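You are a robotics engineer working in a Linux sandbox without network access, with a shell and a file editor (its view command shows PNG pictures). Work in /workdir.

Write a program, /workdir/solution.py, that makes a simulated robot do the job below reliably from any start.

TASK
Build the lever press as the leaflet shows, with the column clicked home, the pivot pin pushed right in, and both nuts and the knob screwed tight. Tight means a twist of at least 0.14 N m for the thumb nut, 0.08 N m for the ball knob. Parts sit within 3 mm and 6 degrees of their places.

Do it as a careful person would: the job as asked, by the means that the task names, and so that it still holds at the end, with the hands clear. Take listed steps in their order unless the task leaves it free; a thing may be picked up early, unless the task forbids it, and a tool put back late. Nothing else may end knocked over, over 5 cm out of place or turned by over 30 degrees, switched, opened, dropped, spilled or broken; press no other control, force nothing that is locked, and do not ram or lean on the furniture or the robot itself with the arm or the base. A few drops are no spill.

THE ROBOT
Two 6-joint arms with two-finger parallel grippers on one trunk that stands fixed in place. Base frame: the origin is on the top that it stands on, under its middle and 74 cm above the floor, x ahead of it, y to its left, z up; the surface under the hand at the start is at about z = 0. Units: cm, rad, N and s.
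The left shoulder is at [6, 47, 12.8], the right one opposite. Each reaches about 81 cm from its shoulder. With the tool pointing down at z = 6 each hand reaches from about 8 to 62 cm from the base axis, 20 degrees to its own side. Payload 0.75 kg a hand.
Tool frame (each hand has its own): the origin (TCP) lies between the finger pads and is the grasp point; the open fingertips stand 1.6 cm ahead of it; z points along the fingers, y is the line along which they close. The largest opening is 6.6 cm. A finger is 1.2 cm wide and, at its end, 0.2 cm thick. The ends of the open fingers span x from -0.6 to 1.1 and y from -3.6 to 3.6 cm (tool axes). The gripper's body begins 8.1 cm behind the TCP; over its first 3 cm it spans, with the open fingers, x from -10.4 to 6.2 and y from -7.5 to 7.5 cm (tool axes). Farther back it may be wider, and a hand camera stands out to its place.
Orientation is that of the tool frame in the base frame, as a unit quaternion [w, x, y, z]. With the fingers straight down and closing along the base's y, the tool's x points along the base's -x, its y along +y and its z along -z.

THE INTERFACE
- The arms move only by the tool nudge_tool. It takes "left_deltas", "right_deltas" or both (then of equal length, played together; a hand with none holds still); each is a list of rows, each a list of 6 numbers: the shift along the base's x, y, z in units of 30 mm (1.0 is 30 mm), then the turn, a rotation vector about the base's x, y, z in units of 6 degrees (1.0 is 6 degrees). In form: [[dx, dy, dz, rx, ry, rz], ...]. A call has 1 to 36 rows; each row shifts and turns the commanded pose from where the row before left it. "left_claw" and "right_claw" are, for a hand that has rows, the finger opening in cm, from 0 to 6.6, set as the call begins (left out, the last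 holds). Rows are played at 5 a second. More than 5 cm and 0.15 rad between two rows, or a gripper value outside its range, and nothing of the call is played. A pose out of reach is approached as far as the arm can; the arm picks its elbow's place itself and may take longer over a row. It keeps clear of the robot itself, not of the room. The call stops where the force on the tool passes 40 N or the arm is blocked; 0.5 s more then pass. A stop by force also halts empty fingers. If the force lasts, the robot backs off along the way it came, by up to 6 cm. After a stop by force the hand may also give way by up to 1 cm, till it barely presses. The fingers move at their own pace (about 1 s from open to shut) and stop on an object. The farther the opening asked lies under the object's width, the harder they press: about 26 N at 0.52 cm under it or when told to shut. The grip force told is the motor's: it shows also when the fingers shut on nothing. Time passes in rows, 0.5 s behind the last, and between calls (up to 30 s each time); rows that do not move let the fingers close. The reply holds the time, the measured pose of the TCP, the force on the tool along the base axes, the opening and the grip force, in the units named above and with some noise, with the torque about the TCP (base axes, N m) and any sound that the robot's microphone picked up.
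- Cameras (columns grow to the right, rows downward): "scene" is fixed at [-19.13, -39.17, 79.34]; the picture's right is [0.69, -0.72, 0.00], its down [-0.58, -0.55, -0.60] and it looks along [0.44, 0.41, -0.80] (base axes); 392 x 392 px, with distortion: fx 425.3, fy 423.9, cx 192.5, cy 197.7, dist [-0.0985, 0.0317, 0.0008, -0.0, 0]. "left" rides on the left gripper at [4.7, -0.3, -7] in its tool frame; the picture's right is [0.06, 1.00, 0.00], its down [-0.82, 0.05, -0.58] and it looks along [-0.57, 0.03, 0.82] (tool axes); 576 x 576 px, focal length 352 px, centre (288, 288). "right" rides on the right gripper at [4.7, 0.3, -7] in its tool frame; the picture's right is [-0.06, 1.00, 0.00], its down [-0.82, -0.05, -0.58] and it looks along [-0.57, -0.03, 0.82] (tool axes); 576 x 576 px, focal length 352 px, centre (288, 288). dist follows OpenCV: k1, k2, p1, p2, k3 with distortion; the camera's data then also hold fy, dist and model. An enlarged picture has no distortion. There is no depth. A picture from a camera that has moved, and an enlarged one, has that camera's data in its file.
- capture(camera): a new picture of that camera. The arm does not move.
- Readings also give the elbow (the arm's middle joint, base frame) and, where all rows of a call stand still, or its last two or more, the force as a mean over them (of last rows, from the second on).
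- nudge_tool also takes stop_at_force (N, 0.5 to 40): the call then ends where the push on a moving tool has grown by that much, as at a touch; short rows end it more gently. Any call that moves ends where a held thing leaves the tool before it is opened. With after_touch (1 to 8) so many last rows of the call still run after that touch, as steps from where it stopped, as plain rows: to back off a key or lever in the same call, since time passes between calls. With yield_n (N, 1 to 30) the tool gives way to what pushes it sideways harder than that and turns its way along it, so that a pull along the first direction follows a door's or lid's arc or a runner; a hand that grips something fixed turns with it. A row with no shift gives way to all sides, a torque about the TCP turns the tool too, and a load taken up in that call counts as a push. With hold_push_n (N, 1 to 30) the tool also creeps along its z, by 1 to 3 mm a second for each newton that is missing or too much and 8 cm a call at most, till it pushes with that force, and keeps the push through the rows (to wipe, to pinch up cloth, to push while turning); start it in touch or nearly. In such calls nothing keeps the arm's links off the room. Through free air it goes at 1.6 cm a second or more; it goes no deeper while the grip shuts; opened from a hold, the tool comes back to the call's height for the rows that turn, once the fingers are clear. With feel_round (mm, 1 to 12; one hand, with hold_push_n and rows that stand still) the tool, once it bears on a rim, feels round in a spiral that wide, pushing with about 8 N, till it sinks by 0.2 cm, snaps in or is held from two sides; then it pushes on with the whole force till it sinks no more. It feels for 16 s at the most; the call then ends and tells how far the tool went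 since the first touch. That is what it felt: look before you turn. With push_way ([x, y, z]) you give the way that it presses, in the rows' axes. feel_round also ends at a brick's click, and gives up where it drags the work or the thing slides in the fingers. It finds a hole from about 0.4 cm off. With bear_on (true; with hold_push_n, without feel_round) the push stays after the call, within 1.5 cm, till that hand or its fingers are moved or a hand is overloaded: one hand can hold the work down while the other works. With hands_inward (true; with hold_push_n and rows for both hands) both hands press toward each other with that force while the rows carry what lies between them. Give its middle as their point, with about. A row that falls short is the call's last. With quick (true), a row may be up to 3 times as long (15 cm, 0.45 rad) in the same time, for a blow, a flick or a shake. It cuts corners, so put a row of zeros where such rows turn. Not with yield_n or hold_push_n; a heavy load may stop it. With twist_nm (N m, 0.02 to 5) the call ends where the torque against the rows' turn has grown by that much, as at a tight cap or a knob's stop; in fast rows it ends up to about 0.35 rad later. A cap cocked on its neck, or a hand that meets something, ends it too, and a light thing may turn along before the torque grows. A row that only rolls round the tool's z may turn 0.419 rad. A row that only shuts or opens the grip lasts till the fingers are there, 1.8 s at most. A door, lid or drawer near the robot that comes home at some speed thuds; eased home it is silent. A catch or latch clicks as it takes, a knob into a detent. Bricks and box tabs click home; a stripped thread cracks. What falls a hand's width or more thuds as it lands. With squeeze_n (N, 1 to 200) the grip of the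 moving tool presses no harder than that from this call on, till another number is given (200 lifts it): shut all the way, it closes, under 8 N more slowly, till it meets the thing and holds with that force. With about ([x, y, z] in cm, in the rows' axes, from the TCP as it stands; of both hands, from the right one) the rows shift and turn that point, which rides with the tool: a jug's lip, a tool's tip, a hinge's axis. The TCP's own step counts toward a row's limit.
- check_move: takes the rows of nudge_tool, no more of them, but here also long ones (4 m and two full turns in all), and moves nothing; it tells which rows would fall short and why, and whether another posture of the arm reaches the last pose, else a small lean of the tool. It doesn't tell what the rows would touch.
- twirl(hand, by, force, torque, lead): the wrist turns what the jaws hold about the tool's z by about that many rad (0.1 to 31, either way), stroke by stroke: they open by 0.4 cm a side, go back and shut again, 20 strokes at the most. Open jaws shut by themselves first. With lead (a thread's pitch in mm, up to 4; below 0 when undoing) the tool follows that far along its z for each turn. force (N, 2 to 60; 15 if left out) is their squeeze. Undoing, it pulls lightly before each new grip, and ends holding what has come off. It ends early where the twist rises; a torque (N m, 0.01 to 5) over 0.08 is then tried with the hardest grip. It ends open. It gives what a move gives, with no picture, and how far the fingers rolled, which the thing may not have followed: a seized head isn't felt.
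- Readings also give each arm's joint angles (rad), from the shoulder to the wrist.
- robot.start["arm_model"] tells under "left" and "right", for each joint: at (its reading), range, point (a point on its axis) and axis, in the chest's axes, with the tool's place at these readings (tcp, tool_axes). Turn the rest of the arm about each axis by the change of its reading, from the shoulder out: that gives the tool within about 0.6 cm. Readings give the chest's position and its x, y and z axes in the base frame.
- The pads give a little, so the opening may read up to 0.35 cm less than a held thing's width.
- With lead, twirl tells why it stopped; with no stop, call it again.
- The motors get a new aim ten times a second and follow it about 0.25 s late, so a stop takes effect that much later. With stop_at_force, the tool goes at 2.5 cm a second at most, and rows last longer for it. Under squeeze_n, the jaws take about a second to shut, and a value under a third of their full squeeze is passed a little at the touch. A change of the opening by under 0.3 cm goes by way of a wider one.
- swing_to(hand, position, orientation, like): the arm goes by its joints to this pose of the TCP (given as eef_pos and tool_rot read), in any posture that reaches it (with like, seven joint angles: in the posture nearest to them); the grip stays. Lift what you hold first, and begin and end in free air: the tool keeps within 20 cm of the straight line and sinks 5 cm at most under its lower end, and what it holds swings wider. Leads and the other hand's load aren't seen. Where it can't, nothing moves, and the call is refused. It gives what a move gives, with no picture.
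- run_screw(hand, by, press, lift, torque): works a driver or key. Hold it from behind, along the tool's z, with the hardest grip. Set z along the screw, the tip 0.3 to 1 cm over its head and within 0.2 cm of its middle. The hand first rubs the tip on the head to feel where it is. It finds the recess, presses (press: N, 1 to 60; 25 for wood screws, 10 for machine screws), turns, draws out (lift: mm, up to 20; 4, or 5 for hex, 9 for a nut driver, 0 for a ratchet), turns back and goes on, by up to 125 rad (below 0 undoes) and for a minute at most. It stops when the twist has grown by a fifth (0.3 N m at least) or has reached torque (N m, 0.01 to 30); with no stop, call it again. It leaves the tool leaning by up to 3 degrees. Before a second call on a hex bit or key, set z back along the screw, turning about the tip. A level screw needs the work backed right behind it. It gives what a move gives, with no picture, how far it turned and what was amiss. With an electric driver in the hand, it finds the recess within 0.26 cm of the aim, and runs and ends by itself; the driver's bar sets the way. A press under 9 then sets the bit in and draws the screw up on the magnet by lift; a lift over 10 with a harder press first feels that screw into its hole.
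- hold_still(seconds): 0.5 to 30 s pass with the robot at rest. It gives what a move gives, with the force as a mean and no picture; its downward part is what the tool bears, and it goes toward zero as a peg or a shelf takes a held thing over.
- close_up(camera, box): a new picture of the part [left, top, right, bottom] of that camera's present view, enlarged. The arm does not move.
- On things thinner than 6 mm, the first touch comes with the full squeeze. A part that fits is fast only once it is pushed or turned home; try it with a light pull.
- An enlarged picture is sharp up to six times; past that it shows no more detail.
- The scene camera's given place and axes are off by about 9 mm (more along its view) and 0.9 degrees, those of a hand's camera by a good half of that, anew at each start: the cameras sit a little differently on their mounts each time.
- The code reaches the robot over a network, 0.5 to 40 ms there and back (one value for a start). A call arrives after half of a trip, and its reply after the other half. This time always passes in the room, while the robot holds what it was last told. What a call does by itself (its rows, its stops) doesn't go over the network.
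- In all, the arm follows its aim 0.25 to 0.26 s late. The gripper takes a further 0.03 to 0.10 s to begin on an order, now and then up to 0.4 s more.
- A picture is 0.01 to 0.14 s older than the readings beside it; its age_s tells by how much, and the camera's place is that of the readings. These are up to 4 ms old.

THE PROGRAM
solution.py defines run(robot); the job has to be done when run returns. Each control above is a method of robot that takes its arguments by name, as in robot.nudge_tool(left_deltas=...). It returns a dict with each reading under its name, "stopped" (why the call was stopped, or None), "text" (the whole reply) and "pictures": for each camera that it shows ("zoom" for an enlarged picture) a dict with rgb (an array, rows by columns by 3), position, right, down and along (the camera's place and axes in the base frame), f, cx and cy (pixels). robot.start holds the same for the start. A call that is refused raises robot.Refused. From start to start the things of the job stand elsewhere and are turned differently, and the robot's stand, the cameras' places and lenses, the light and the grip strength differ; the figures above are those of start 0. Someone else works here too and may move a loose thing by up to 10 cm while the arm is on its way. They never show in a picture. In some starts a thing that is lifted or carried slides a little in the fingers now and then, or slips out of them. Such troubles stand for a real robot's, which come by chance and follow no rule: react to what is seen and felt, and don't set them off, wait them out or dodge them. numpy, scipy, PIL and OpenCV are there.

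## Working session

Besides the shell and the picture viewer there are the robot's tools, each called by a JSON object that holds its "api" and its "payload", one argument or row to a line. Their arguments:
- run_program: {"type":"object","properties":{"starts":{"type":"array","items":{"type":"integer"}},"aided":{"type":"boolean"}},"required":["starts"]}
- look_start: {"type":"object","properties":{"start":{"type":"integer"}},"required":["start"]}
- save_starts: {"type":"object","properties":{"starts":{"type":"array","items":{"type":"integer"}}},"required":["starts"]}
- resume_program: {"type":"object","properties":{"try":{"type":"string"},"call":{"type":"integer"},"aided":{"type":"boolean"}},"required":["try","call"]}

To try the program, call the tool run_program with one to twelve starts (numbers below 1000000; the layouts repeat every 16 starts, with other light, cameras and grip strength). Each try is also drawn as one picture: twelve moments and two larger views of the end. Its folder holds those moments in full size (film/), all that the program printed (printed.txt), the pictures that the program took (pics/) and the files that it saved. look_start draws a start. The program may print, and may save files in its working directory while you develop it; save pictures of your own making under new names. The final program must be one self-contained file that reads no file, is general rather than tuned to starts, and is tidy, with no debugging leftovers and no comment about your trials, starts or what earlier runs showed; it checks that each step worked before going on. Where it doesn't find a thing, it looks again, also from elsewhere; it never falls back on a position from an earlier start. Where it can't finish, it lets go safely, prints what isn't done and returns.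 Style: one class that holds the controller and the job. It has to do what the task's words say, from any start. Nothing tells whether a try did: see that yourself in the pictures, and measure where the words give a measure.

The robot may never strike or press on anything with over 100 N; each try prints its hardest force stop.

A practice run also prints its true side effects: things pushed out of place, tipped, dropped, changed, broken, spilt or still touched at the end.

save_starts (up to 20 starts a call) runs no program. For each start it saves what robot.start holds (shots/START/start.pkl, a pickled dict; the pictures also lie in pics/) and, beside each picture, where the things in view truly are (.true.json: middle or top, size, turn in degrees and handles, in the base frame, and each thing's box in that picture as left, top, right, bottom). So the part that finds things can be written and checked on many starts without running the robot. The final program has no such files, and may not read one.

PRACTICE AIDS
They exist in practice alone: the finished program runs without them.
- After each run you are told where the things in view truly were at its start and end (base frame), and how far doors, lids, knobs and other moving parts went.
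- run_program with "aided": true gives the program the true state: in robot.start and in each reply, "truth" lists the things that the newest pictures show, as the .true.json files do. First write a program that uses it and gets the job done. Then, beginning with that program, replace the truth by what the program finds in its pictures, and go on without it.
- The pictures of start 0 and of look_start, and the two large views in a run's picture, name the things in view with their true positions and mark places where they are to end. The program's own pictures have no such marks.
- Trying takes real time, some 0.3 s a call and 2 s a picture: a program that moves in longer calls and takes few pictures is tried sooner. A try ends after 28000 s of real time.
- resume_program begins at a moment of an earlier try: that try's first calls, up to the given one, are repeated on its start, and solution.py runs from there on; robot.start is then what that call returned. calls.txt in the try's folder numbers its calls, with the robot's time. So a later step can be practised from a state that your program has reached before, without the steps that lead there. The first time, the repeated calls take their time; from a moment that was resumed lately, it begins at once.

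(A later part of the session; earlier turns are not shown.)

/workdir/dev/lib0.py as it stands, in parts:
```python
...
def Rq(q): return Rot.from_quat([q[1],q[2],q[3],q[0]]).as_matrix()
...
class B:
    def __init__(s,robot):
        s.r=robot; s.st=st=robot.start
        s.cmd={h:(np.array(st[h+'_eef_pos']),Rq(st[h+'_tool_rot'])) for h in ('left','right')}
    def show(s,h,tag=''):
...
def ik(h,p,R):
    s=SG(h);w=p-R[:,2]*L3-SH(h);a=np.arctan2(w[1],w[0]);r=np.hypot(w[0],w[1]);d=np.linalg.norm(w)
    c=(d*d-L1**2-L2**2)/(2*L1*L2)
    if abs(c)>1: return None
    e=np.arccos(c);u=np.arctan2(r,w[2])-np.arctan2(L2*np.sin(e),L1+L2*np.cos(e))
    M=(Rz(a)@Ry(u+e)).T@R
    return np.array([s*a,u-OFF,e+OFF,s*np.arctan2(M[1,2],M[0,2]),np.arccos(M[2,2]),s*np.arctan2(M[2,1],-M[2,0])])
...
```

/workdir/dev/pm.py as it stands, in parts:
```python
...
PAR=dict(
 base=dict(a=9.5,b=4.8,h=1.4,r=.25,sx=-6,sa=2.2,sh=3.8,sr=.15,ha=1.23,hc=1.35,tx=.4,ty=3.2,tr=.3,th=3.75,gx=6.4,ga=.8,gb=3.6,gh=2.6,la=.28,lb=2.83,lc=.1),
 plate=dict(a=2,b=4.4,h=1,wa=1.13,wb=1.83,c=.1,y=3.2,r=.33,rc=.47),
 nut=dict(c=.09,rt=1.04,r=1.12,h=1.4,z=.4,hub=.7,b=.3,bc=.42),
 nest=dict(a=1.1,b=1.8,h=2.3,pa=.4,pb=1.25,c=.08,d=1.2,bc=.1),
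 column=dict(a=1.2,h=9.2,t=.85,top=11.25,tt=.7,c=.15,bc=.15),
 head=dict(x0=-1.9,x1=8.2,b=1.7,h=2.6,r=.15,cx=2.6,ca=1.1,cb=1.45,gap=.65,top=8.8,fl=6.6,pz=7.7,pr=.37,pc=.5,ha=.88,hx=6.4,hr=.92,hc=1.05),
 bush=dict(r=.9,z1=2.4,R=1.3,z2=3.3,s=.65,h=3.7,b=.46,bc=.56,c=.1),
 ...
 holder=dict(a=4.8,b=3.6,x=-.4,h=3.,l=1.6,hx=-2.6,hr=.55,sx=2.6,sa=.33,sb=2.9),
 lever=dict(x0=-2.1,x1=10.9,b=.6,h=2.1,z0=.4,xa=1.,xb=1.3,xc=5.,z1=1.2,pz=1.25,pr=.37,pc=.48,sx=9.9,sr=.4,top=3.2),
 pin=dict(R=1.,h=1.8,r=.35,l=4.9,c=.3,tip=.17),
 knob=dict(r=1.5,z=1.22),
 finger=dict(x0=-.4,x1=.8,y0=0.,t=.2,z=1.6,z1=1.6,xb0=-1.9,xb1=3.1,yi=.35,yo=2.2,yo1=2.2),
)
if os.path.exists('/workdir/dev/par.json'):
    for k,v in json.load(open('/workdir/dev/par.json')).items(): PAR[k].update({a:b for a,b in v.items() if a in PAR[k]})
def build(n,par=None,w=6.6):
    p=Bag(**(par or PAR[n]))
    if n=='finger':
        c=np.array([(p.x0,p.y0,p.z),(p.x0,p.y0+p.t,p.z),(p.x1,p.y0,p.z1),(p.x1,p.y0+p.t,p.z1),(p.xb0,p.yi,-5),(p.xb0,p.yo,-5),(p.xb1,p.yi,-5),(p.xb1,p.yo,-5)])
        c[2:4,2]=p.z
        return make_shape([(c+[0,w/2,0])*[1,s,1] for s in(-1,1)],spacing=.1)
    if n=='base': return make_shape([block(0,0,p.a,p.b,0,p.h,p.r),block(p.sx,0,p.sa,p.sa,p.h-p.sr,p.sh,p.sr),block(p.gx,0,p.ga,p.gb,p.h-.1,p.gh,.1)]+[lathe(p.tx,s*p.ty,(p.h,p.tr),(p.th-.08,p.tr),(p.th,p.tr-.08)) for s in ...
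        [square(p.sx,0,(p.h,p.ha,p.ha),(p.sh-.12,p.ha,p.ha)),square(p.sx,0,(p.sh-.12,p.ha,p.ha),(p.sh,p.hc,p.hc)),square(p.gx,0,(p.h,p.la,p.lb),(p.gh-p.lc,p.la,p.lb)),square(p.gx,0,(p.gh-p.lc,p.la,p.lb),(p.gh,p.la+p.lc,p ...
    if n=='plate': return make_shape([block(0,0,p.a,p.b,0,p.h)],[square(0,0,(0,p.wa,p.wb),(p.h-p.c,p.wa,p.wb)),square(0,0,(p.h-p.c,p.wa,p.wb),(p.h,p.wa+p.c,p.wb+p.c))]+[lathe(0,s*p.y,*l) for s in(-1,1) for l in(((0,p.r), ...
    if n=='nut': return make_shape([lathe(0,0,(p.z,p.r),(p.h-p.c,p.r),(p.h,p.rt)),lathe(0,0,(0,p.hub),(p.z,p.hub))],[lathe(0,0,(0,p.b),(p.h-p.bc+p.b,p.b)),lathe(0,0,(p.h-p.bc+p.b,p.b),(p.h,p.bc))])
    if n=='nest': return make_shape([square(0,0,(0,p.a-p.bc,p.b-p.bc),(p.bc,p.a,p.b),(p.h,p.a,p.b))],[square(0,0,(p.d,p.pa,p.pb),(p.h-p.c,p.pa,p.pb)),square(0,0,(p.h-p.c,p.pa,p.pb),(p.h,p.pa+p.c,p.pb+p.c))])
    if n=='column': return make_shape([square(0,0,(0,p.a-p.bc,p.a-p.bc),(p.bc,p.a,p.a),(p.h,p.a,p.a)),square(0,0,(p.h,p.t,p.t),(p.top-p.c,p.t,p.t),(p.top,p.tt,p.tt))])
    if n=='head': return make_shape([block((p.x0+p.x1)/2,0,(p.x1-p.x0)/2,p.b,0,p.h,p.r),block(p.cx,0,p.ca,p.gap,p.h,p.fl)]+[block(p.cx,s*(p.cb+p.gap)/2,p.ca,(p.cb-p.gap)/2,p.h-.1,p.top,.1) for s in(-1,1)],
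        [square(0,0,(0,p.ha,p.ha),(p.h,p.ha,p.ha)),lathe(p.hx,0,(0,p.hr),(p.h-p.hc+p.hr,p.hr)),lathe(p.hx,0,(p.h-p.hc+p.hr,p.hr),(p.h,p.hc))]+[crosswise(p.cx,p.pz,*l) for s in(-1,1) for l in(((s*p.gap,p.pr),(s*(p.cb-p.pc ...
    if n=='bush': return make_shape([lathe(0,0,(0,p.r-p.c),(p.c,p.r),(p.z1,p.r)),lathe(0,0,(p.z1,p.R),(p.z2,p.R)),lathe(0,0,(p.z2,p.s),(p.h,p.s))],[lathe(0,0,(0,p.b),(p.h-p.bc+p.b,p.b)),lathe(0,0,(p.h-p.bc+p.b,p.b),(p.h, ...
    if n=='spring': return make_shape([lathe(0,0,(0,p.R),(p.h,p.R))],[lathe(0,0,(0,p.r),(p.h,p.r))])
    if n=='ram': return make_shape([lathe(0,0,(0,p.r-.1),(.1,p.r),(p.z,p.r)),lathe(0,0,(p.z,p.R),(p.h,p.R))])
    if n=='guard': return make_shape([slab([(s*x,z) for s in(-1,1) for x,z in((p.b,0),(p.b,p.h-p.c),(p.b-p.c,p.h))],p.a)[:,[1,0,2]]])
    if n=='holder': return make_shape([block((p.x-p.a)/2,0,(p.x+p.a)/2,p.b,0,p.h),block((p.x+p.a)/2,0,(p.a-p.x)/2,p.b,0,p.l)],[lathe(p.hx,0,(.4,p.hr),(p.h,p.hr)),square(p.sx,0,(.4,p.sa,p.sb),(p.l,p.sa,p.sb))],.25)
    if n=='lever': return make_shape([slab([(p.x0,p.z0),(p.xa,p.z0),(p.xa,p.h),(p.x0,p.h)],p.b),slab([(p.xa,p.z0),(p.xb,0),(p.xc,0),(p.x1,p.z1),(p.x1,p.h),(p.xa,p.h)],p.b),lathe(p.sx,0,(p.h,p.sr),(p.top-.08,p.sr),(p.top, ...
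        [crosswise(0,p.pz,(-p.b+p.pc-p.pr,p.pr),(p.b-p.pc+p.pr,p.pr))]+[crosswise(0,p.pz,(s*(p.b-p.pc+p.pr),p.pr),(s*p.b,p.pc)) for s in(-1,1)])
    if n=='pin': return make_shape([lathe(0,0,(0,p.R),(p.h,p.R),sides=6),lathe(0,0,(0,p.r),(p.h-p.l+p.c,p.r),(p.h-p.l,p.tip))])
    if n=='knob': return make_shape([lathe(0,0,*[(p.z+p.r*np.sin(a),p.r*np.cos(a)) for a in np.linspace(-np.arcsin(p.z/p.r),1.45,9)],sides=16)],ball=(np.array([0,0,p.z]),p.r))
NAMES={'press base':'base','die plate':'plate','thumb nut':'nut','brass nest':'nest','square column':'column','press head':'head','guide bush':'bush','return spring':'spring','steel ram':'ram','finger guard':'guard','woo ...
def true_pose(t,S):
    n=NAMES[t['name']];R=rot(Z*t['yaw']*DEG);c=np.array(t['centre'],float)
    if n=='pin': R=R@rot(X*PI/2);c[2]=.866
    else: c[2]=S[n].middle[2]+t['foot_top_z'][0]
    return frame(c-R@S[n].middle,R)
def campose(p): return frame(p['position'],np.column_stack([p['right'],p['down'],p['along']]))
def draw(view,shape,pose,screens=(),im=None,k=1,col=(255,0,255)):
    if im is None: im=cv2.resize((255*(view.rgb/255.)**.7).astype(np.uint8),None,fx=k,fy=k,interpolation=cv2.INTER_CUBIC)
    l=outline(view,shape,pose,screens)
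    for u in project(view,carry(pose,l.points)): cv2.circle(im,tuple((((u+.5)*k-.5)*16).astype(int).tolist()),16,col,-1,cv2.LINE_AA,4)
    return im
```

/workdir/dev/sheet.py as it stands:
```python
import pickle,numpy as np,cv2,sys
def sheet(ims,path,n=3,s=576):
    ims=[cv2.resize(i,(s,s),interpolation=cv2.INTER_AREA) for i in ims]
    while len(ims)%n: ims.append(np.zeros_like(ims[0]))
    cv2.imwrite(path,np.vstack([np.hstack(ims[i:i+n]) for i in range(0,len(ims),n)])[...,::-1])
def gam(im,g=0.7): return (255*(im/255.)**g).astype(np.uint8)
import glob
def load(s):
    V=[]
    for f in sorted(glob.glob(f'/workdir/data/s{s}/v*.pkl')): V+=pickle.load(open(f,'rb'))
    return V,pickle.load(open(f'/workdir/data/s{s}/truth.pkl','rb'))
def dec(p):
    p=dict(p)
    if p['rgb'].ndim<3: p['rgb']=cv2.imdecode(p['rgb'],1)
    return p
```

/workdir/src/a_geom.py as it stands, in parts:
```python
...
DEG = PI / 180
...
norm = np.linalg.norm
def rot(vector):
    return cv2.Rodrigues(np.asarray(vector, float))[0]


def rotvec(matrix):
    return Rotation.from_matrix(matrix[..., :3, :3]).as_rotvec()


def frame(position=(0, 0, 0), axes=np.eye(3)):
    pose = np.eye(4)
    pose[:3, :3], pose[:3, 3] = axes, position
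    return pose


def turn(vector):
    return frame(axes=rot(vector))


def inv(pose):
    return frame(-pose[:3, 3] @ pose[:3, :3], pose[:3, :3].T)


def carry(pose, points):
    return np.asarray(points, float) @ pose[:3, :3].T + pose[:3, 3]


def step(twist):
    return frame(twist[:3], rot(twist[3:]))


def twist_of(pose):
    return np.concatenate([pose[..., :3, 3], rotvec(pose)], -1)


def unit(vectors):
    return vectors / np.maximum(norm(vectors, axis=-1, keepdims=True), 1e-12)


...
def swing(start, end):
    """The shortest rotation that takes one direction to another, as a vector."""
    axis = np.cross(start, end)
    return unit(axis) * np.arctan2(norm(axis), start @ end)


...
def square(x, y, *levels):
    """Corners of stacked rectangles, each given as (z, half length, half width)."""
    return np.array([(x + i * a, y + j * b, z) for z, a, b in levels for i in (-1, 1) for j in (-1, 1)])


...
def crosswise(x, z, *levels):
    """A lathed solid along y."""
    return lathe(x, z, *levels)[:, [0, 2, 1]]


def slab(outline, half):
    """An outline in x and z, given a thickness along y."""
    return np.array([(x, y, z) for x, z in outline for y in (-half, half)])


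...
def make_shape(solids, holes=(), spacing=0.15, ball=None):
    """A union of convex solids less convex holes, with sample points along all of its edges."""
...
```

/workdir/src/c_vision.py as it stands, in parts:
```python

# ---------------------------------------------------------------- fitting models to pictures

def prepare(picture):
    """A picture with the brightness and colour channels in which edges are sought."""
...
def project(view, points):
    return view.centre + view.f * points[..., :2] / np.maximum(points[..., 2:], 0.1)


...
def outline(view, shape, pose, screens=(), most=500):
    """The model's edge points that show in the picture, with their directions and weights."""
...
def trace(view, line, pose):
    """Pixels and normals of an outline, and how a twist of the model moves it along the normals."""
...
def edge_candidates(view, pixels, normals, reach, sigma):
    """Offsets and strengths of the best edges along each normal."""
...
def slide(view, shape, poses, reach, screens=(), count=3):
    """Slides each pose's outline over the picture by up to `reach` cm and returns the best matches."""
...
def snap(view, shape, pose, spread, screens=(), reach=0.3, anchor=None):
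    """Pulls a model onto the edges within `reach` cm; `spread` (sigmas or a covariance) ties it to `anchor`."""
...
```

View /workdir/tmp/a.png

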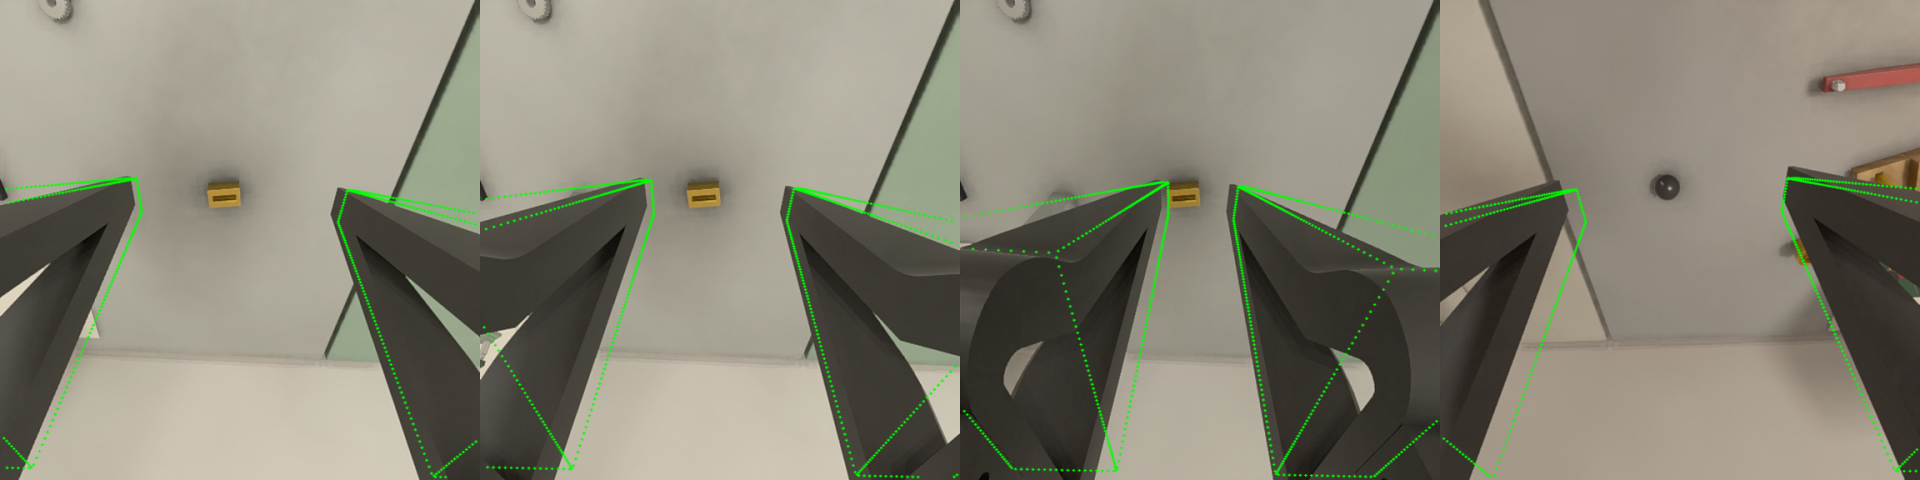

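```bash
cd /workdir; python3 - <<'E'
s=open('dev/pm.py').read()
s=s.replace("        return make_shape([(c+[0,w/2,0])*[1,s,1] for s in(-1,1)],spacing=.1)\n","        S=make_shape([(c+[0,w/2,0])*[1,s,1] for s in(-1,1)],spacing=.1);S.edges=S.edges[S.edges[:,2]>-3.5];S.edges[:,15]=0;return S\n")
s=s.replace("xb0=-1.9,xb1=3.1,yi=.35,yo=2.2","xb0=-2.0,xb1=2.9,yi=.25,yo=1.9")
open('dev/pm.py','w').write(s)
E
cat > dev/metro.py <<'E'
import sys; sys.path.insert(0,'/workdir/dev')
from pm import *
from sheet import *
from lib0 import Rq
from scipy.spatial import cKDTree
np.set_printoptions(precision=3,suppress=True,linewidth=200)
S={n:build(n) for n in PAR}
def groups(n):
    G=[]
    if n=='finger':
        for s in (6,7,11):
            V,T=load(s)
            for h in('left','right'):
                vs=[v for v in V if v['name']=='fingers' and v['h']==h][:3];p=vs[0]['pic'];st=vs[0]['st']
                M=inv(campose(p))@frame(st[h+'_eef_pos'],Rq(st[h+'_tool_rot']))
                G.append(Bag(views=[(prepare(dec(v['pic'])),w) for v,w in zip(vs,(6.6,4.5,2.2))],M0=M,scr=[],tag=(s,h)))
        for s in range(16):
            st=pickle.load(open(f'/workdir/shots/{s}/start.pkl','rb'))
            for h in('left','right'):
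                p=st['pictures'][h];G.append(Bag(views=[(prepare(p),6.6)],M0=inv(campose(p))@frame(st[h+'_eef_pos'],Rq(st[h+'_tool_rot'])),scr=[],tag=(s,h)))
        for g in G:
            A=np.eye(6);c=inv(g.M0)[:3,3];A[:3,3:]=np.cross(np.eye(3),c)
            g.cov=A@np.diag([.3]*3+[.006]*3)**2@A.T;g.reach=1.
        return G
    for s in (6,7,11,12):
        if s==12:
            V=pickle.load(open('/workdir/data/v1.pkl','rb'))+pickle.load(open('/workdir/data/v2.pkl','rb'));T=list({(t['name'],tuple(t['centre'])):t for c in('scene','left','right') for t in json.load(open(f'/workdir/shots/12/pics/000_{c}.true.json'))['things']}.values())
        else: V,T=load(s)
        W=[(NAMES[t['name']],true_pose(t,S)) for t in T if t['name'] in NAMES]
        for i,v in enumerate(V):
            z=v['zoom']
            if z is None: continue
            C=inv(campose(z));h=v['h'];st=v['st']
            for m,p in W:
                if m!=n: continue
                P=C@p;c=carry(P,S[n].middle);u=np.array([z['cx'],z['cy']])+z['f']*c[:2]/c[2]
                if c[2]<5 or (abs(u-288)>230).any() or z['f']/c[2]<(17 if n in('base','holder','guard','ram','plate') else 22): continue
                scr=[(S[k],C@q) for k,q in W if q is not p]+[(build('finger',w=5.6),C@frame(st[h+'_eef_pos'],Rq(st[h+'_tool_rot']))@frame([.5,0,0]))]
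                G.append(Bag(views=[(prepare(dec(z)),0)],M0=P,scr=scr,tag=(s,i),cov=np.diag([1.2,1.2,.8,.06,.06,.06])**2,reach=norm(c)*.1))
    return G
def run(n,fixed,its=8):
    G=groups(n);keys=[k for k in PAR[n] if k not in fixed];p0=np.array([PAR[n][k] for k in keys])
    for g in G:
        v=g.views[0][0];c=slide(v,S[n],[g.M0],g.reach,g.scr)
        if not c: g.score=0;continue
        f=max((snap(v,S[n],p,g.cov,g.scr,anchor=g.M0 if n=='finger' else None) for p in c),key=lambda f:f.score);g.M=f.pose;g.score=f.score;g.A=g.M0 if n=='finger' else frame(f.pose[:3,3],g.M0[:3,:3])
    th=np.median([g.score for g in G])*.8;G=[g for g in G if g.score>th]
    ws=sorted({w for g in G for _,w in g.views})
    for it in range(its):
        sh={w:build(n,w=w) for w in ws};D={}
        for w in ws:
            E=sh[w].edges;D[w]=np.zeros((len(E),len(keys),3));F=lambda E:np.c_[E[:,:3],E[:,12:15]*2,E[:,17]]
            for j,k in enumerate(keys):
                E2=build(n,{**PAR[n],k:PAR[n][k]+.002},w).edges;d,ix=cKDTree(F(E2)).query(F(E));dd=E2[ix,:3]-E[:,:3]
                dd-=E2[ix,3:6]*(dd*E2[ix,3:6]).sum(1,keepdims=True);dd/=.002;dd[norm(dd,axis=1)>3]=0;D[w][:,j]=dd
        H=np.eye(len(keys))/.15**2;b=-H@(np.array([PAR[n][k] for k in keys])-p0);sc=[]
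        for g in G:
          for rep in range(2):
            A=np.zeros((6+len(keys),)*2);r=np.zeros(6+len(keys));A[:6,:6]=np.linalg.inv(g.cov);r[:6]=-A[:6,:6]@twist_of(inv(g.A)@g.M)
            for v,w in g.views:
                l=outline(v,sh[w],g.M,g.scr,900);px,nr,J=trace(v,l,g.M);scale=v.f/carry(g.M,sh[w].middle)[2]
                fine=np.hypot(.6,.012*scale);wd=max(fine*1.2,.07*scale*.7**it)
                pl,stg=edge_candidates(v,px,nr,int(3*wd)+2,1.6 if scale>70 else .8)
                o=stg*np.exp(-.5*(pl/wd)**2);s=o*stg/(o.sum(1,keepdims=True)+.1)*l.weight[:,None]*2/(wd*fine)
                ix=cKDTree(sh[w].edges[:,:3]).query(l.points)[1];JJ=np.c_[J,np.einsum('nkd,nd->nk',D[w][ix],J[:,:3])]
                A+=JJ.T*s.sum(1)@JJ;r+=JJ.T@(s*pl).sum(1)
                if rep: sc.append((stg*np.exp(-.5*(pl/1.5/fine)**2)).max(1)@l.weight/l.weight.sum())
            if not rep: g.M=g.M@step(np.linalg.solve(A[:6,:6],r[:6]))
          g.Ai=np.linalg.inv(A[:6,:6]);g.B=A[:6,6:];g.r=r[:6]
          H+=A[6:,6:]-g.B.T@g.Ai@g.B;b+=r[6:]-g.B.T@g.Ai@r[:6]
        d=np.linalg.solve(H,b)*1.4
        for g in G: g.M=g.M@step(g.Ai@(g.r-g.B@d))
        for k,x in zip(keys,d): PAR[n][k]=float(PAR[n][k]+x)
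        for k in ('c','bc','lc','r','sr'):
            if k in keys: PAR[n][k]=max(PAR[n][k],.03)
        if it==0: s0=np.mean(sc)
    sd=np.sqrt(np.diag(np.linalg.inv(H)))
    print(n,len(G),'score %.2f->%.2f'%(s0,np.mean(sc)),' '.join(f'{k}={PAR[n][k]:.3f}'+('?' if s>.03 else '') for k,s in zip(keys,sd)))
    J=json.load(open('/workdir/dev/par.json')) if os.path.exists('/workdir/dev/par.json') else {};J[n]=PAR[n];json.dump(J,open('/workdir/dev/par.json','w'))
    S[n]=build(n);return G
def show(n,G,k=4):
    ims=[]
    for g in G[::max(1,len(G)//k)][:k]:
        v,w=g.views[0];u=project(v,carry(g.M,S[n].corners));m=(u.min(0)+u.max(0))/2;w=int(min(576,np.ptp(u,axis=0).max()*1.1))
        ims.append(cv2.getRectSubPix(draw(v,S[n],g.M,g.scr,k=2),(2*w,2*w),tuple(np.clip(2*m,0,1150)))[::-1,::-1])
    return ims
FIX=dict(finger=['z1','yo1'],base=['a'],plate=['b'],nut=['h'],nest=['b'],column=['a'],head=['x0','x1'],bush=['h'],spring=['h'],ram=['h','R'],guard=['b','h'],holder=['a'],lever=['x0','x1'],pin=['l'])
if __name__=='__main__':
    ims=[]
    for n in sys.argv[1:]:
        G=run(n,FIX[n],14);ims+=show(n,G)
        if n=='finger':
            E=np.array([twist_of(g.M0@inv(g.M)) for g in G]);E[:,3:]/=DEG;print(E.mean(0),E.std(0));print(E[:6]);print(E[[18,19,20,21,28,29]])
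    sheet(ims,'/workdir/tmp/a.png',4,480)
E
time python3 dev/metro.py finger base head plate nut nest column bush spring ram guard holder lever pin
```

```text
finger 35 score 0.53->0.91 x0=-0.098? x1=0.890? y0=0.002 t=0.179 z=1.605? xb0=-2.448? xb1=2.263? yi=0.644 yo=2.909?
[-0.077 -0.032 -0.092 -0.012  0.018  0.072] [0.339 0.271 0.49  0.233 0.298 0.379]
[[-0.547 -0.157 -1.032  0.316 -0.059 -0.264]
 [-0.148 -0.377 -0.012  0.524 -0.128 -0.154]
 [ 0.2    0.064 -0.179  0.307  0.279  0.195]
 [ 0.201  0.058  0.633 -0.171  0.21   0.321]
 [ 0.17   0.19  -0.676 -0.359 -0.104  0.053]
 [-0.369  0.043 -0.382 -0.262 -0.119  0.108]]
[[-0.17  -0.414 -0.005  0.23  -0.102 -0.17 ]
 [ 0.208  0.064 -0.17   0.184  0.206  0.296]
 [ 0.188  0.039  0.648 -0.29   0.125  0.175]
 [-0.438  0.559 -0.698 -0.17   0.178  0.349]
 [-0.504 -0.249  0.653 -0.332 -0.115 -0.348]
 [-0.272  0.171 -0.745 -0.282 -0.183  0.071]]
base 67 score 0.60->0.64 b=4.802 h=1.212 r=0.104 sx=-6.034 sa=2.204 sh=3.712 sr=0.131 ha=1.227 hc=1.396 tx=0.520 ty=3.231 tr=0.279 th=3.578 gx=6.468 ga=0.797 gb=3.624 gh=2.592 la=0.272 lb=2.846 lc=0.128
head 16 score 0.61->0.75 b=1.690 h=2.376 r=0.095 cx=2.608 ca=1.092 cb=1.387 gap=0.638 top=8.764 fl=6.748 pz=7.605 pr=0.450 pc=0.450 ha=0.834 hx=6.408 hr=0.923 hc=1.040
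plate 5 score 0.75->0.81 a=1.973 h=0.944 wa=1.130 wb=1.836 c=0.094 y=3.220 r=0.341 rc=0.440
nut 25 score 0.61->0.77 c=0.176? rt=1.061 r=1.069 z=0.392 hub=0.702 b=0.339 bc=0.418
nest 3 score 0.49->0.66 a=1.104 h=2.358? pa=0.340 pb=1.357 c=0.060 d=1.181? bc=0.065?
column 23 score 0.58->0.67 h=9.023? t=0.808 top=11.259? tt=0.663 c=0.156 bc=0.078?
bush 24 score 0.61->0.70 r=0.923 z1=2.501 R=1.343 z2=3.298 s=0.677 b=0.573 bc=0.639 c=0.096
spring 5 score 0.57->0.61 R=1.001 r=0.774
ram 22 score 0.62->0.76 r=0.493 z=8.578
guard 21 score 0.62->0.73 a=0.213 c=0.389
holder 22 score 0.67->0.75 b=3.596 x=-0.414 h=2.957 l=1.551 hx=-2.608 hr=0.658 sx=2.601 sa=0.400 sb=2.973
lever 20 score 0.72->0.78 b=0.596 h=1.947 z0=0.421 xa=1.171 xb=1.358 xc=5.388? z1=1.088 pz=1.195 pr=0.365 pc=0.428 sx=10.028 sr=0.390 top=3.194
pin 20 score 0.57->0.65 R=0.992 h=1.736 r=0.360 c=0.230 tip=0.240
real	3m56.272s
user	7m4.636s
sys	0m3.978s
```

```bash
cd /workdir; python3 -c "
import cv2,numpy as np
a=cv2.imread('tmp/a.png');T=[a[r*480:r*480+480,c*480:c*480+480] for r in range(a.shape[0]//480) for c in range(4)]
print(len(T))
I=[0,5,8,9,16,24,28,35,47,48,51,53]
cv2.imwrite('tmp/b.png',np.vstack([np.hstack([T[i] for i in I[r*4:r*4+4]]) for r in range(3)]))"
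```

```text
56
```

View /workdir/tmp/b.png

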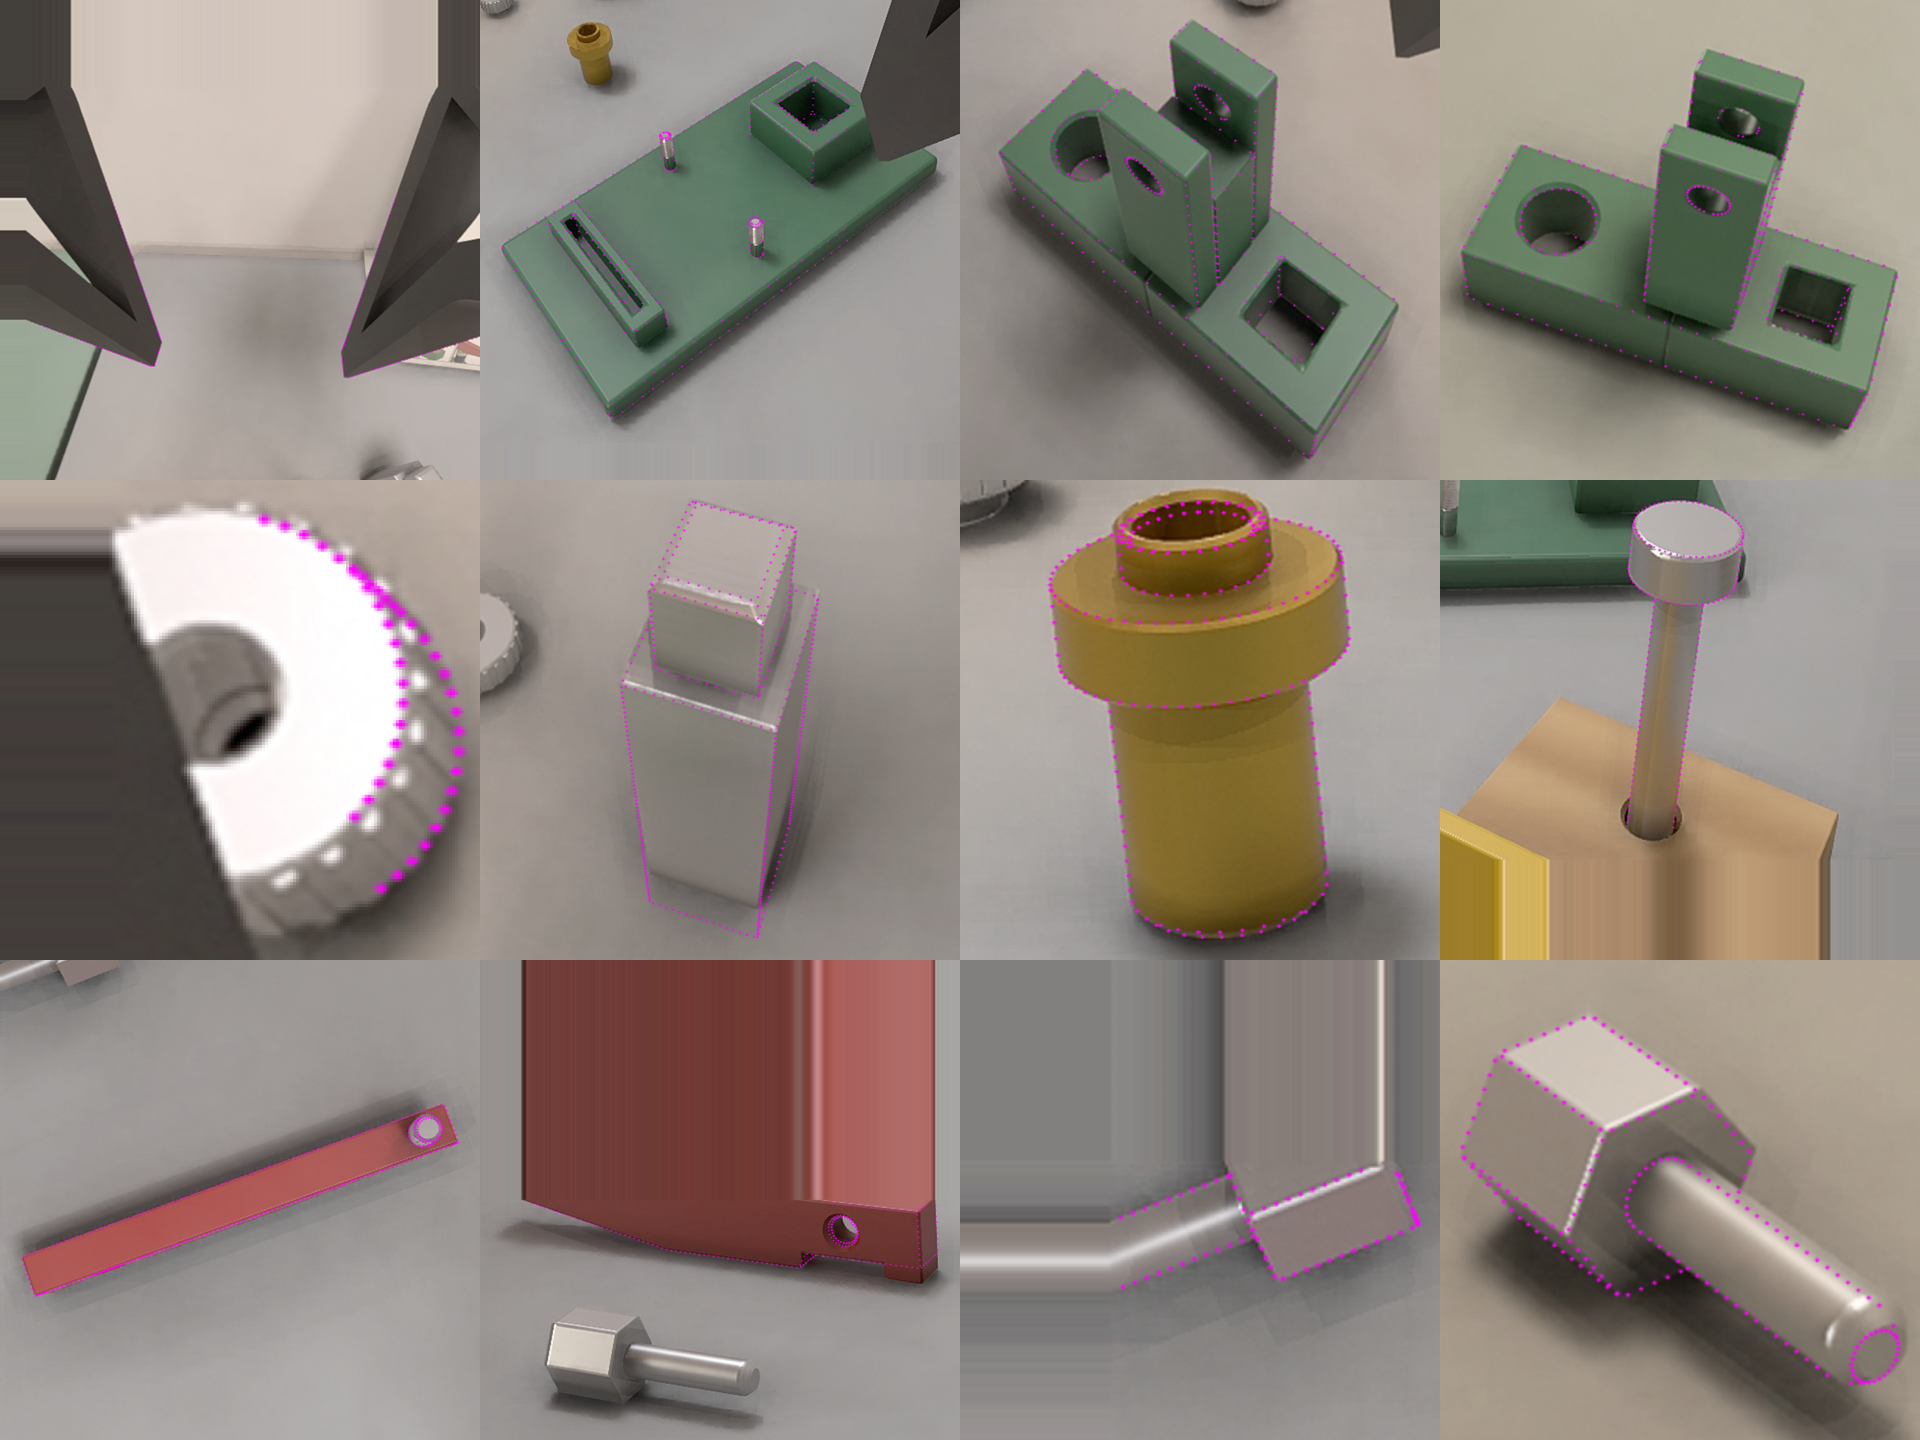

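```bash
cd /workdir; export OMP_NUM_THREADS=1 OPENBLAS_NUM_THREADS=1; python3 - <<'E'
import json
s=open('dev/pm.py').read()
s="import os\nos.environ['OMP_NUM_THREADS']=os.environ['OPENBLAS_NUM_THREADS']='1'\n"+s
s=s.replace("head=dict(","head=dict(qx=-.1,qc=.1,").replace("[square(0,0,(0,p.ha,p.ha),(p.h,p.ha,p.ha)),","[square(p.qx,0,(0,p.ha,p.ha),(p.h-p.qc,p.ha,p.ha)),square(p.qx,0,(p.h-p.qc,p.ha,p.ha),(p.h,p.ha+p.qc,p.ha+p.qc)),")
s=s.replace("lever=dict(","lever=dict(px=0.,xd=1.15,xe=1.33,").replace("slab([(p.x0,p.z0),(p.xa,p.z0),(p.xa,p.h),(p.x0,p.h)],p.b),","slab([(p.x0,0),(-p.xe,0),(-p.xd,p.z0),(-p.xd,p.h),(p.x0,p.h)],p.b),slab([(-p.xd,p.z0),(p.xa,p.z0),(p.xa,p.h),(-p.xd,p.h)],p.b),").replace("crosswise(0,p.pz","crosswise(p.px,p.pz")
open('dev/pm.py','w').write(s)
J=json.load(open('dev/par.json'))
J['head'].update(pr=.42,pc=.54);J['pin'].update(r=.4,tip=.28,c=.25,h=1.8);J['lever'].update(pr=.42,pc=.54,h=2.0);J['nut'].update(c=.08,rt=1.04,r=1.12);J['base'].update(r=.2,sh=3.8,th=3.7)
J['bush'].update(r=.9,R=1.3,z1=2.4,z2=3.2,s=.66,b=.52,bc=.6)
json.dump(J,open('dev/par.json','w'))
E
sed -i "s/bush=\['h'\]/bush=['h','R']/" dev/metro.py
(python3 dev/metro.py head lever pin bush > tmp/o1.txt 2>&1 &) ; cat > dev/cal1.py <<'E'
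import sys; sys.path.insert(0,'/workdir/dev')
from pm import *
from sheet import *
from lib0 import Rq
np.set_printoptions(precision=2,suppress=True,linewidth=200)
S={n:build(n) for n in PAR};FG=build('finger',w=6.3)
for s in (6,7,11):
    V,T=load(s);W=[(NAMES[t['name']],true_pose(t,S)) for t in T if t['name'] in NAMES];mount={};out=[]
    for h in('left','right'):
        v=[v for v in V if v['name']=='fingers' and v['h']==h][0];st=v['st'];vw=prepare(dec(v['pic']))
        N=[inv(frame(u['st'][h+'_eef_pos'],Rq(u['st'][h+'_tool_rot'])))@campose(u['pic']) for u in V if u['h']==h]
        N=N[0]@step(np.median([twist_of(inv(N[0])@n) for n in N],0));N[:3,:3]=rot(rotvec(N));M0=inv(N)
        A=np.eye(6);A[:3,3:]=np.cross(np.eye(3),N[:3,3]);cov=A@np.diag([.35,.35,.5]+[.006]*3)**2@A.T
        f=max((snap(vw,S['finger'],p,cov,anchor=M0,reach=.5) for p in slide(vw,S['finger'],[M0],1.)),key=lambda f:f.score);mount[h]=(N,inv(f.pose));print(f.score)
    for i,v in enumerate(V):
        if v['name']=='other': continue
        h=v['h'];vw=prepare(dec(v['pic']));C0=campose(v['pic']);C0[:3,:3]=rot(rotvec(C0));C=inv(C0);obs=[]
        vis=[]
        for k,(n,p) in enumerate(W):
            scr=[(S[m],C@q) for m,q in W if q is not p]+[(FG,inv(mount[h][1]))]
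            c=carry(C@p,S[n].middle)
            if c[2]<8 or (abs(project(vw,c)-288)>260).any(): continue
            l=outline(vw,S[n],C@p,scr);vis.append((l.weight.sum()/c[2]*352*(.3 if n in('column','ram','pin','nut') else 1),k))
        first=True
        for L,k in sorted(vis)[::-1]:
            if L<25: break
            n,p=W[k];scr=[(S[m],C@q) for m,q in W if q is not p]+[(FG,inv(mount[h][1]))];P=C@p;c=carry(P,S[n].middle)
            cs=slide(vw,S[n],[P],norm(c)*(.1 if first else .04),scr)
            if not cs: continue
            f=max((snap(vw,S[n],q,[.7,.7,.7,.04,.04,.04],scr) for q in cs),key=lambda f:f.score)
            if f.score<.5: continue
            if v['zoom'] is not None and NAMES.get(v['name'])==n:
                g=snap(prepare(dec(v['zoom'])),S[n],f.pose,[.5,.5,.5,.04,.04,.04],scr,.2)
                if g.score>.5 and g.length>.7*f.length: f=g
            obs.append((k,f.pose,f.information))
            if first: C=turn(swing(unit(c),unit(carry(f.pose,S[n].middle))))@C;first=False
        out.append(dict(h=h,read=C0@inv(mount[h][0]),obs=obs,st=v['st'],cmd=v['cmd']))
    pickle.dump((W,mount,out),open(f'/workdir/data/cal{s}.pkl','wb'));print(s,sum(len(o['obs']) for o in out))
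E
time python3 dev/cal1.py; cat tmp/o1.txt
```

```text
0.9513470029883396
0.9563119430409132
6 388
0.9499378020516395
0.9400599126939858
7 333
0.9533392030751855
0.9365423907110605
11 386
real	0m48.075s
user	0m47.279s
sys	0m0.167s
```

```bash
cd /workdir; cat > dev/cal2.py <<'E'
import sys; sys.path.insert(0,'/workdir/dev')
from pm import *
import pickle
from lib0 import ik,fk
np.set_printoptions(precision=2,suppress=True,linewidth=200)
def adj(T):
    A=np.zeros((6,6));A[:3,:3]=A[3:,3:]=T[:3,:3];A[:3,3:]=np.cross(np.eye(3),T[:3,3])@T[:3,:3];return A
ALL={}
for s in (6,7,11):
    W,mount,O=pickle.load(open(f'/workdir/data/cal{s}.pkl','rb'))
    P0=[p for n,p in W];P=list(P0);T=[o['read'].copy() for o in O];n=len(O);m=len(P)
    for it in range(25):
        H=np.zeros((6*(n+m),)*2);b=np.zeros(6*(n+m));chi=[]
        for i,o in enumerate(O):
            a=slice(6*i,6*i+6);w=np.array([2,2,2,.1,.1,.1])**-2.;H[a,a]+=np.diag(w);b[a]-=w*twist_of(inv(o['read'])@T[i])
            for k,M,I in o['obs']:
                c=slice(6*(n+k),6*(n+k)+6);e=twist_of(inv(M)@inv(T[i]@mount[o['h']][1])@P[k])
                I=I@np.linalg.inv(np.eye(6)+np.diag([.02,.02,.02,.002,.002,.002])**2@I)
                x=e@I@e;chi.append(x);I=I/(1+x/max(15,3000*.6**it));J=-adj(inv(P[k])@T[i])
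                H[a,a]+=J.T@I@J;H[a,c]+=J.T@I;H[c,a]+=I@J;H[c,c]+=I;b[a]-=J.T@I@e;b[c]-=I@e
        for k in range(m):
            c=slice(6*(n+k),6*(n+k)+6);t=.03 if W[k][0] in('ram','guard','pin') else .001;w=np.array([.04,.04,.03,t,t,max(t,.006)])**-2;H[c,c]+=np.diag(w);b[c]-=w*twist_of(inv(P0[k])@P[k])
        d=np.linalg.solve(H,b).reshape(-1,6);T=[t@step(x) for t,x in zip(T,d)];P=[p@step(x) for p,x in zip(P,d[n:])]
    sd=np.sqrt(np.diag(np.linalg.inv(H))).reshape(-1,6);print(s,'chi',np.percentile(chi,[25,50,75,90]))
    for h in('left','right'):
        R=[]
        for i,o in enumerate(O):
            if o['h']==h and sd[i,3:].max()<.005:
                q=ik(h,o['read'][:3,3],o['read'][:3,:3]);qt=ik(h,T[i][:3,3],T[i][:3,:3]);R.append((q,qt-q,o['read'],T[i]))
        ALL[s,h]=R
        if s==7:
            for q,d,a,t in R[::2]: e=twist_of(inv(a)@t);print(h[0],q,'dq',d/DEG,'dp',t[:3,3]-a[:3,3],'toolrot',e[3:]/DEG)
        D=np.array([r[1] for r in R])/DEG;print(s,h,len(R),'dq',D.mean(0),D.std(0))
pickle.dump(ALL,open('/workdir/data/calall.pkl','wb'))
E
python3 dev/cal2.py; cat tmp/o1.txt
```

```text
6 chi [ 2.63  7.28 22.36 98.95]
6 left 26 dq [-1.77  1.92 -2.29  1.04  4.16 -3.32] [0.86 0.71 1.26 0.47 1.01 1.05]
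6 right 29 dq [ 1.   -1.28  1.31  0.43 -3.07  1.03] [0.99 0.56 0.73 0.67 0.65 1.13]
7 chi [ 3.08  9.31 24.77 71.35]
l [ 1.17  0.68  0.78  0.12  1.65 -2.73] dq [ 0.7   0.41 -0.44 -1.69  0.67  2.67] dp [-0.1   0.07 -0.22] toolrot [ 1.81  0.06 -2.12]
l [ 0.34  0.48  1.32  0.59  1.66 -1.94] dq [ 0.34  0.78 -1.25 -1.27  1.26  2.86] dp [ 0.02  0.14 -0.17] toolrot [ 1.45  0.96 -2.45]
l [ 0.57  0.03  1.91  0.8   1.24 -1.63] dq [ 0.67  0.19 -0.65 -1.61  0.77  3.64] dp [-0.27  0.05 -0.11] toolrot [ 0.94  1.48 -2.33]
l [ 0.6  -0.07  1.95  0.61  1.06 -1.49] dq [ 0.72  0.16 -0.92 -2.09  1.16  3.86] dp [-0.19  0.07  0.04] toolrot [ 0.73  1.63 -1.88]
l [1.25 0.69 0.76 0.01 1.81 1.52] dq [ 0.19 -0.95  1.21 -0.87 -0.21  2.22] dp [0.02 0.35 0.26] toolrot [-0.07 -0.87 -2.24]
l [1.19 0.57 0.86 0.08 1.59 2.33] dq [ 0.62  0.28 -0.07 -1.61  0.43  2.67] dp [-0.05  0.1  -0.28] toolrot [ 0.6  -1.57 -2.11]
l [ 1.    0.28  1.4   0.24  1.65 -2.77] dq [ 0.41  0.3  -0.23 -1.3   0.62  2.65] dp [ 0.06  0.2  -0.16] toolrot [ 1.57 -0.18 -2.38]
l [ 0.57 -0.16  2.11  0.58  1.49 -1.95] dq [ 0.3   0.29 -0.22 -1.18  0.65  2.58] dp [-0.08  0.3  -0.17] toolrot [ 1.26  0.89 -2.28]
l [ 1.2  -0.07  1.78  0.01  1.64  0.78] dq [ 0.44  0.32 -0.18 -1.31  0.66  2.75] dp [ 0.18  0.19 -0.04] toolrot [-1.56 -0.44 -2.42]
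l [-0.42  0.23  1.49  0.27  1.93 -2.73] dq [ 0.37  0.18 -0.6  -1.23  0.83  2.54] dp [-0.13  0.16  0.15] toolrot [ 1.45  0.11 -2.57]
l [ 1.41 -0.25  2.03 -0.05  1.44  2.81] dq [ 0.77  0.11  0.08 -1.52  0.43  3.17] dp [ 0.15  0.18 -0.04] toolrot [ 1.34 -1.01 -2.2 ]
l [-0.68 -0.15  2.11  0.71  1.61 -2.01] dq [ 0.29  0.25 -0.54 -1.2   0.72  2.66] dp [-0.24  0.08 -0.05] toolrot [ 1.15  0.94 -2.33]
l [0.49 0.37 1.32 0.02 1.8  0.58] dq [ 0.17  0.59 -0.75 -1.16  1.11  2.24] dp [0.1  0.26 0.02] toolrot [-1.52  0.12 -2.35]
7 left 26 dq [ 0.51  0.16 -0.21 -1.45  0.58  2.85] [0.29 0.37 0.64 0.39 0.42 0.52]
r [ 1.01  0.78  0.66  0.21  2.03 -1.99] dq [ 1.7   0.67 -1.59 -1.97 -0.46  2.13] dp [-0.47  0.87 -0.09] toolrot [0.02 2.57 1.24]
r [ 0.91  0.48  1.08  0.23  1.57 -1.78] dq [ 1.48 -0.1  -0.05 -1.92 -1.48  1.67] dp [-0.25  0.71 -0.01] toolrot [0.93 2.1  0.16]
r [ 1.19  0.03  1.82 -0.13  1.06 -0.06] dq [ 1.77 -0.34 -0.29 -1.96 -1.08  1.88] dp [-0.44  0.8   0.59] toolrot [ 1.4  -1.88 -0.72]
r [ 1.22 -0.04  1.91  0.05  1.03  0.16] dq [ 1.65 -0.21 -0.07 -1.84 -1.83  1.77] dp [-0.32  0.77  0.32] toolrot [ 0.75 -2.21 -0.81]
r [ 1.54 -0.57  2.25 -0.31  0.96  0.68] dq [ 2.36  0.16 -0.58 -2.58 -1.35  2.66] dp [-0.57  0.88  0.78] toolrot [-0.81 -2.61 -0.68]
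r [1.13 0.46 1.08 0.11 1.55 1.33] dq [ 1.34 -0.23  0.04 -1.87 -1.85  1.5 ] dp [-0.24  0.73  0.16] toolrot [-1.46 -2.16  0.08]
r [ 0.24  0.27  1.18  0.1   1.85 -0.71] dq [ 1.08 -0.73  0.95 -1.97 -1.78  1.24] dp [ 0.14  0.15 -0.08] toolrot [2.52 0.21 0.7 ]
r [ 0.71  0.04  1.6  -0.38  1.42  0.87] dq [ 1.85 -1.15  1.41 -2.53 -2.07  2.29] dp [-0.11  0.58  0.39] toolrot [-0.53 -3.42  0.06]
r [-0.22  0.88  0.57  0.69  2.12 -1.95] dq [ 0.75 -2.68  4.75 -3.26 -3.19 -0.67] dp [-0.16  0.22 -0.47] toolrot [0.1  2.66 1.5 ]
r [0.64 0.4  1.25 0.13 1.59 0.67] dq [ 1.37 -1.01  1.53 -2.05 -2.7   1.54] dp [-0.04  0.43 -0.11] toolrot [ 0.39 -2.93  0.23]
r [0.58 0.21 1.49 0.19 1.22 2.64] dq [ 1.63 -0.55  0.64 -2.61 -1.78  1.97] dp [-0.09  0.47  0.05] toolrot [-2.5   0.28 -0.5 ]
r [ 1.08 -0.01  1.83 -0.06  1.29  1.71] dq [ 1.8  -0.52  0.21 -2.   -1.7   1.93] dp [-0.17  0.68  0.29] toolrot [-2.4  -1.47 -0.42]
r [ 1.07  0.08  1.59 -0.27  1.51  2.07] dq [ 1.54 -0.35  0.   -1.89 -1.4   1.59] dp [-0.06  0.72  0.4 ] toolrot [-2.83 -0.61  0.07]
r [-0.2   0.09  1.78  0.43  1.77 -2.47] dq [ 0.93 -1.05  0.72 -2.61 -1.31  1.34] dp [-0.28 -0.28 -0.28] toolrot [-1.52  2.88  0.94]
r [ 1.16 -0.47  2.06 -0.12  1.39  1.64] dq [ 2.3  -0.71 -0.19 -2.06 -1.17  2.39] dp [-0.12  0.54  0.59] toolrot [-2.52 -1.43 -0.11]
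r [ 0.01  0.04  1.76 -0.02  1.37 -1.53] dq [ 0.77 -1.31  1.33 -2.15 -1.79  1.05] dp [-0.05 -0.24  0.17] toolrot [ 1.9   2.01 -0.19]
r [ 0.2  -0.35  1.85  0.01  1.65  0.21] dq [ 0.21 -0.71 -0.02 -1.6  -0.8   0.41] dp [ 0.22 -0.43  0.33] toolrot [ 1.24 -1.83  0.31]
7 right 33 dq [ 1.32 -0.77  0.7  -2.16 -1.69  1.51] [0.5  0.69 1.19 0.39 0.69 0.64]
11 chi [  3.57  12.93  37.19 110.61]
11 left 24 dq [-1.07 -0.22 -0.08  1.92  0.73 -0.33] [0.29 0.31 0.49 0.38 0.65 0.59]
11 right 34 dq [-0.61  0.31 -1.11  0.66  1.33  1.91] [0.63 0.63 0.76 0.57 0.51 0.79]
```

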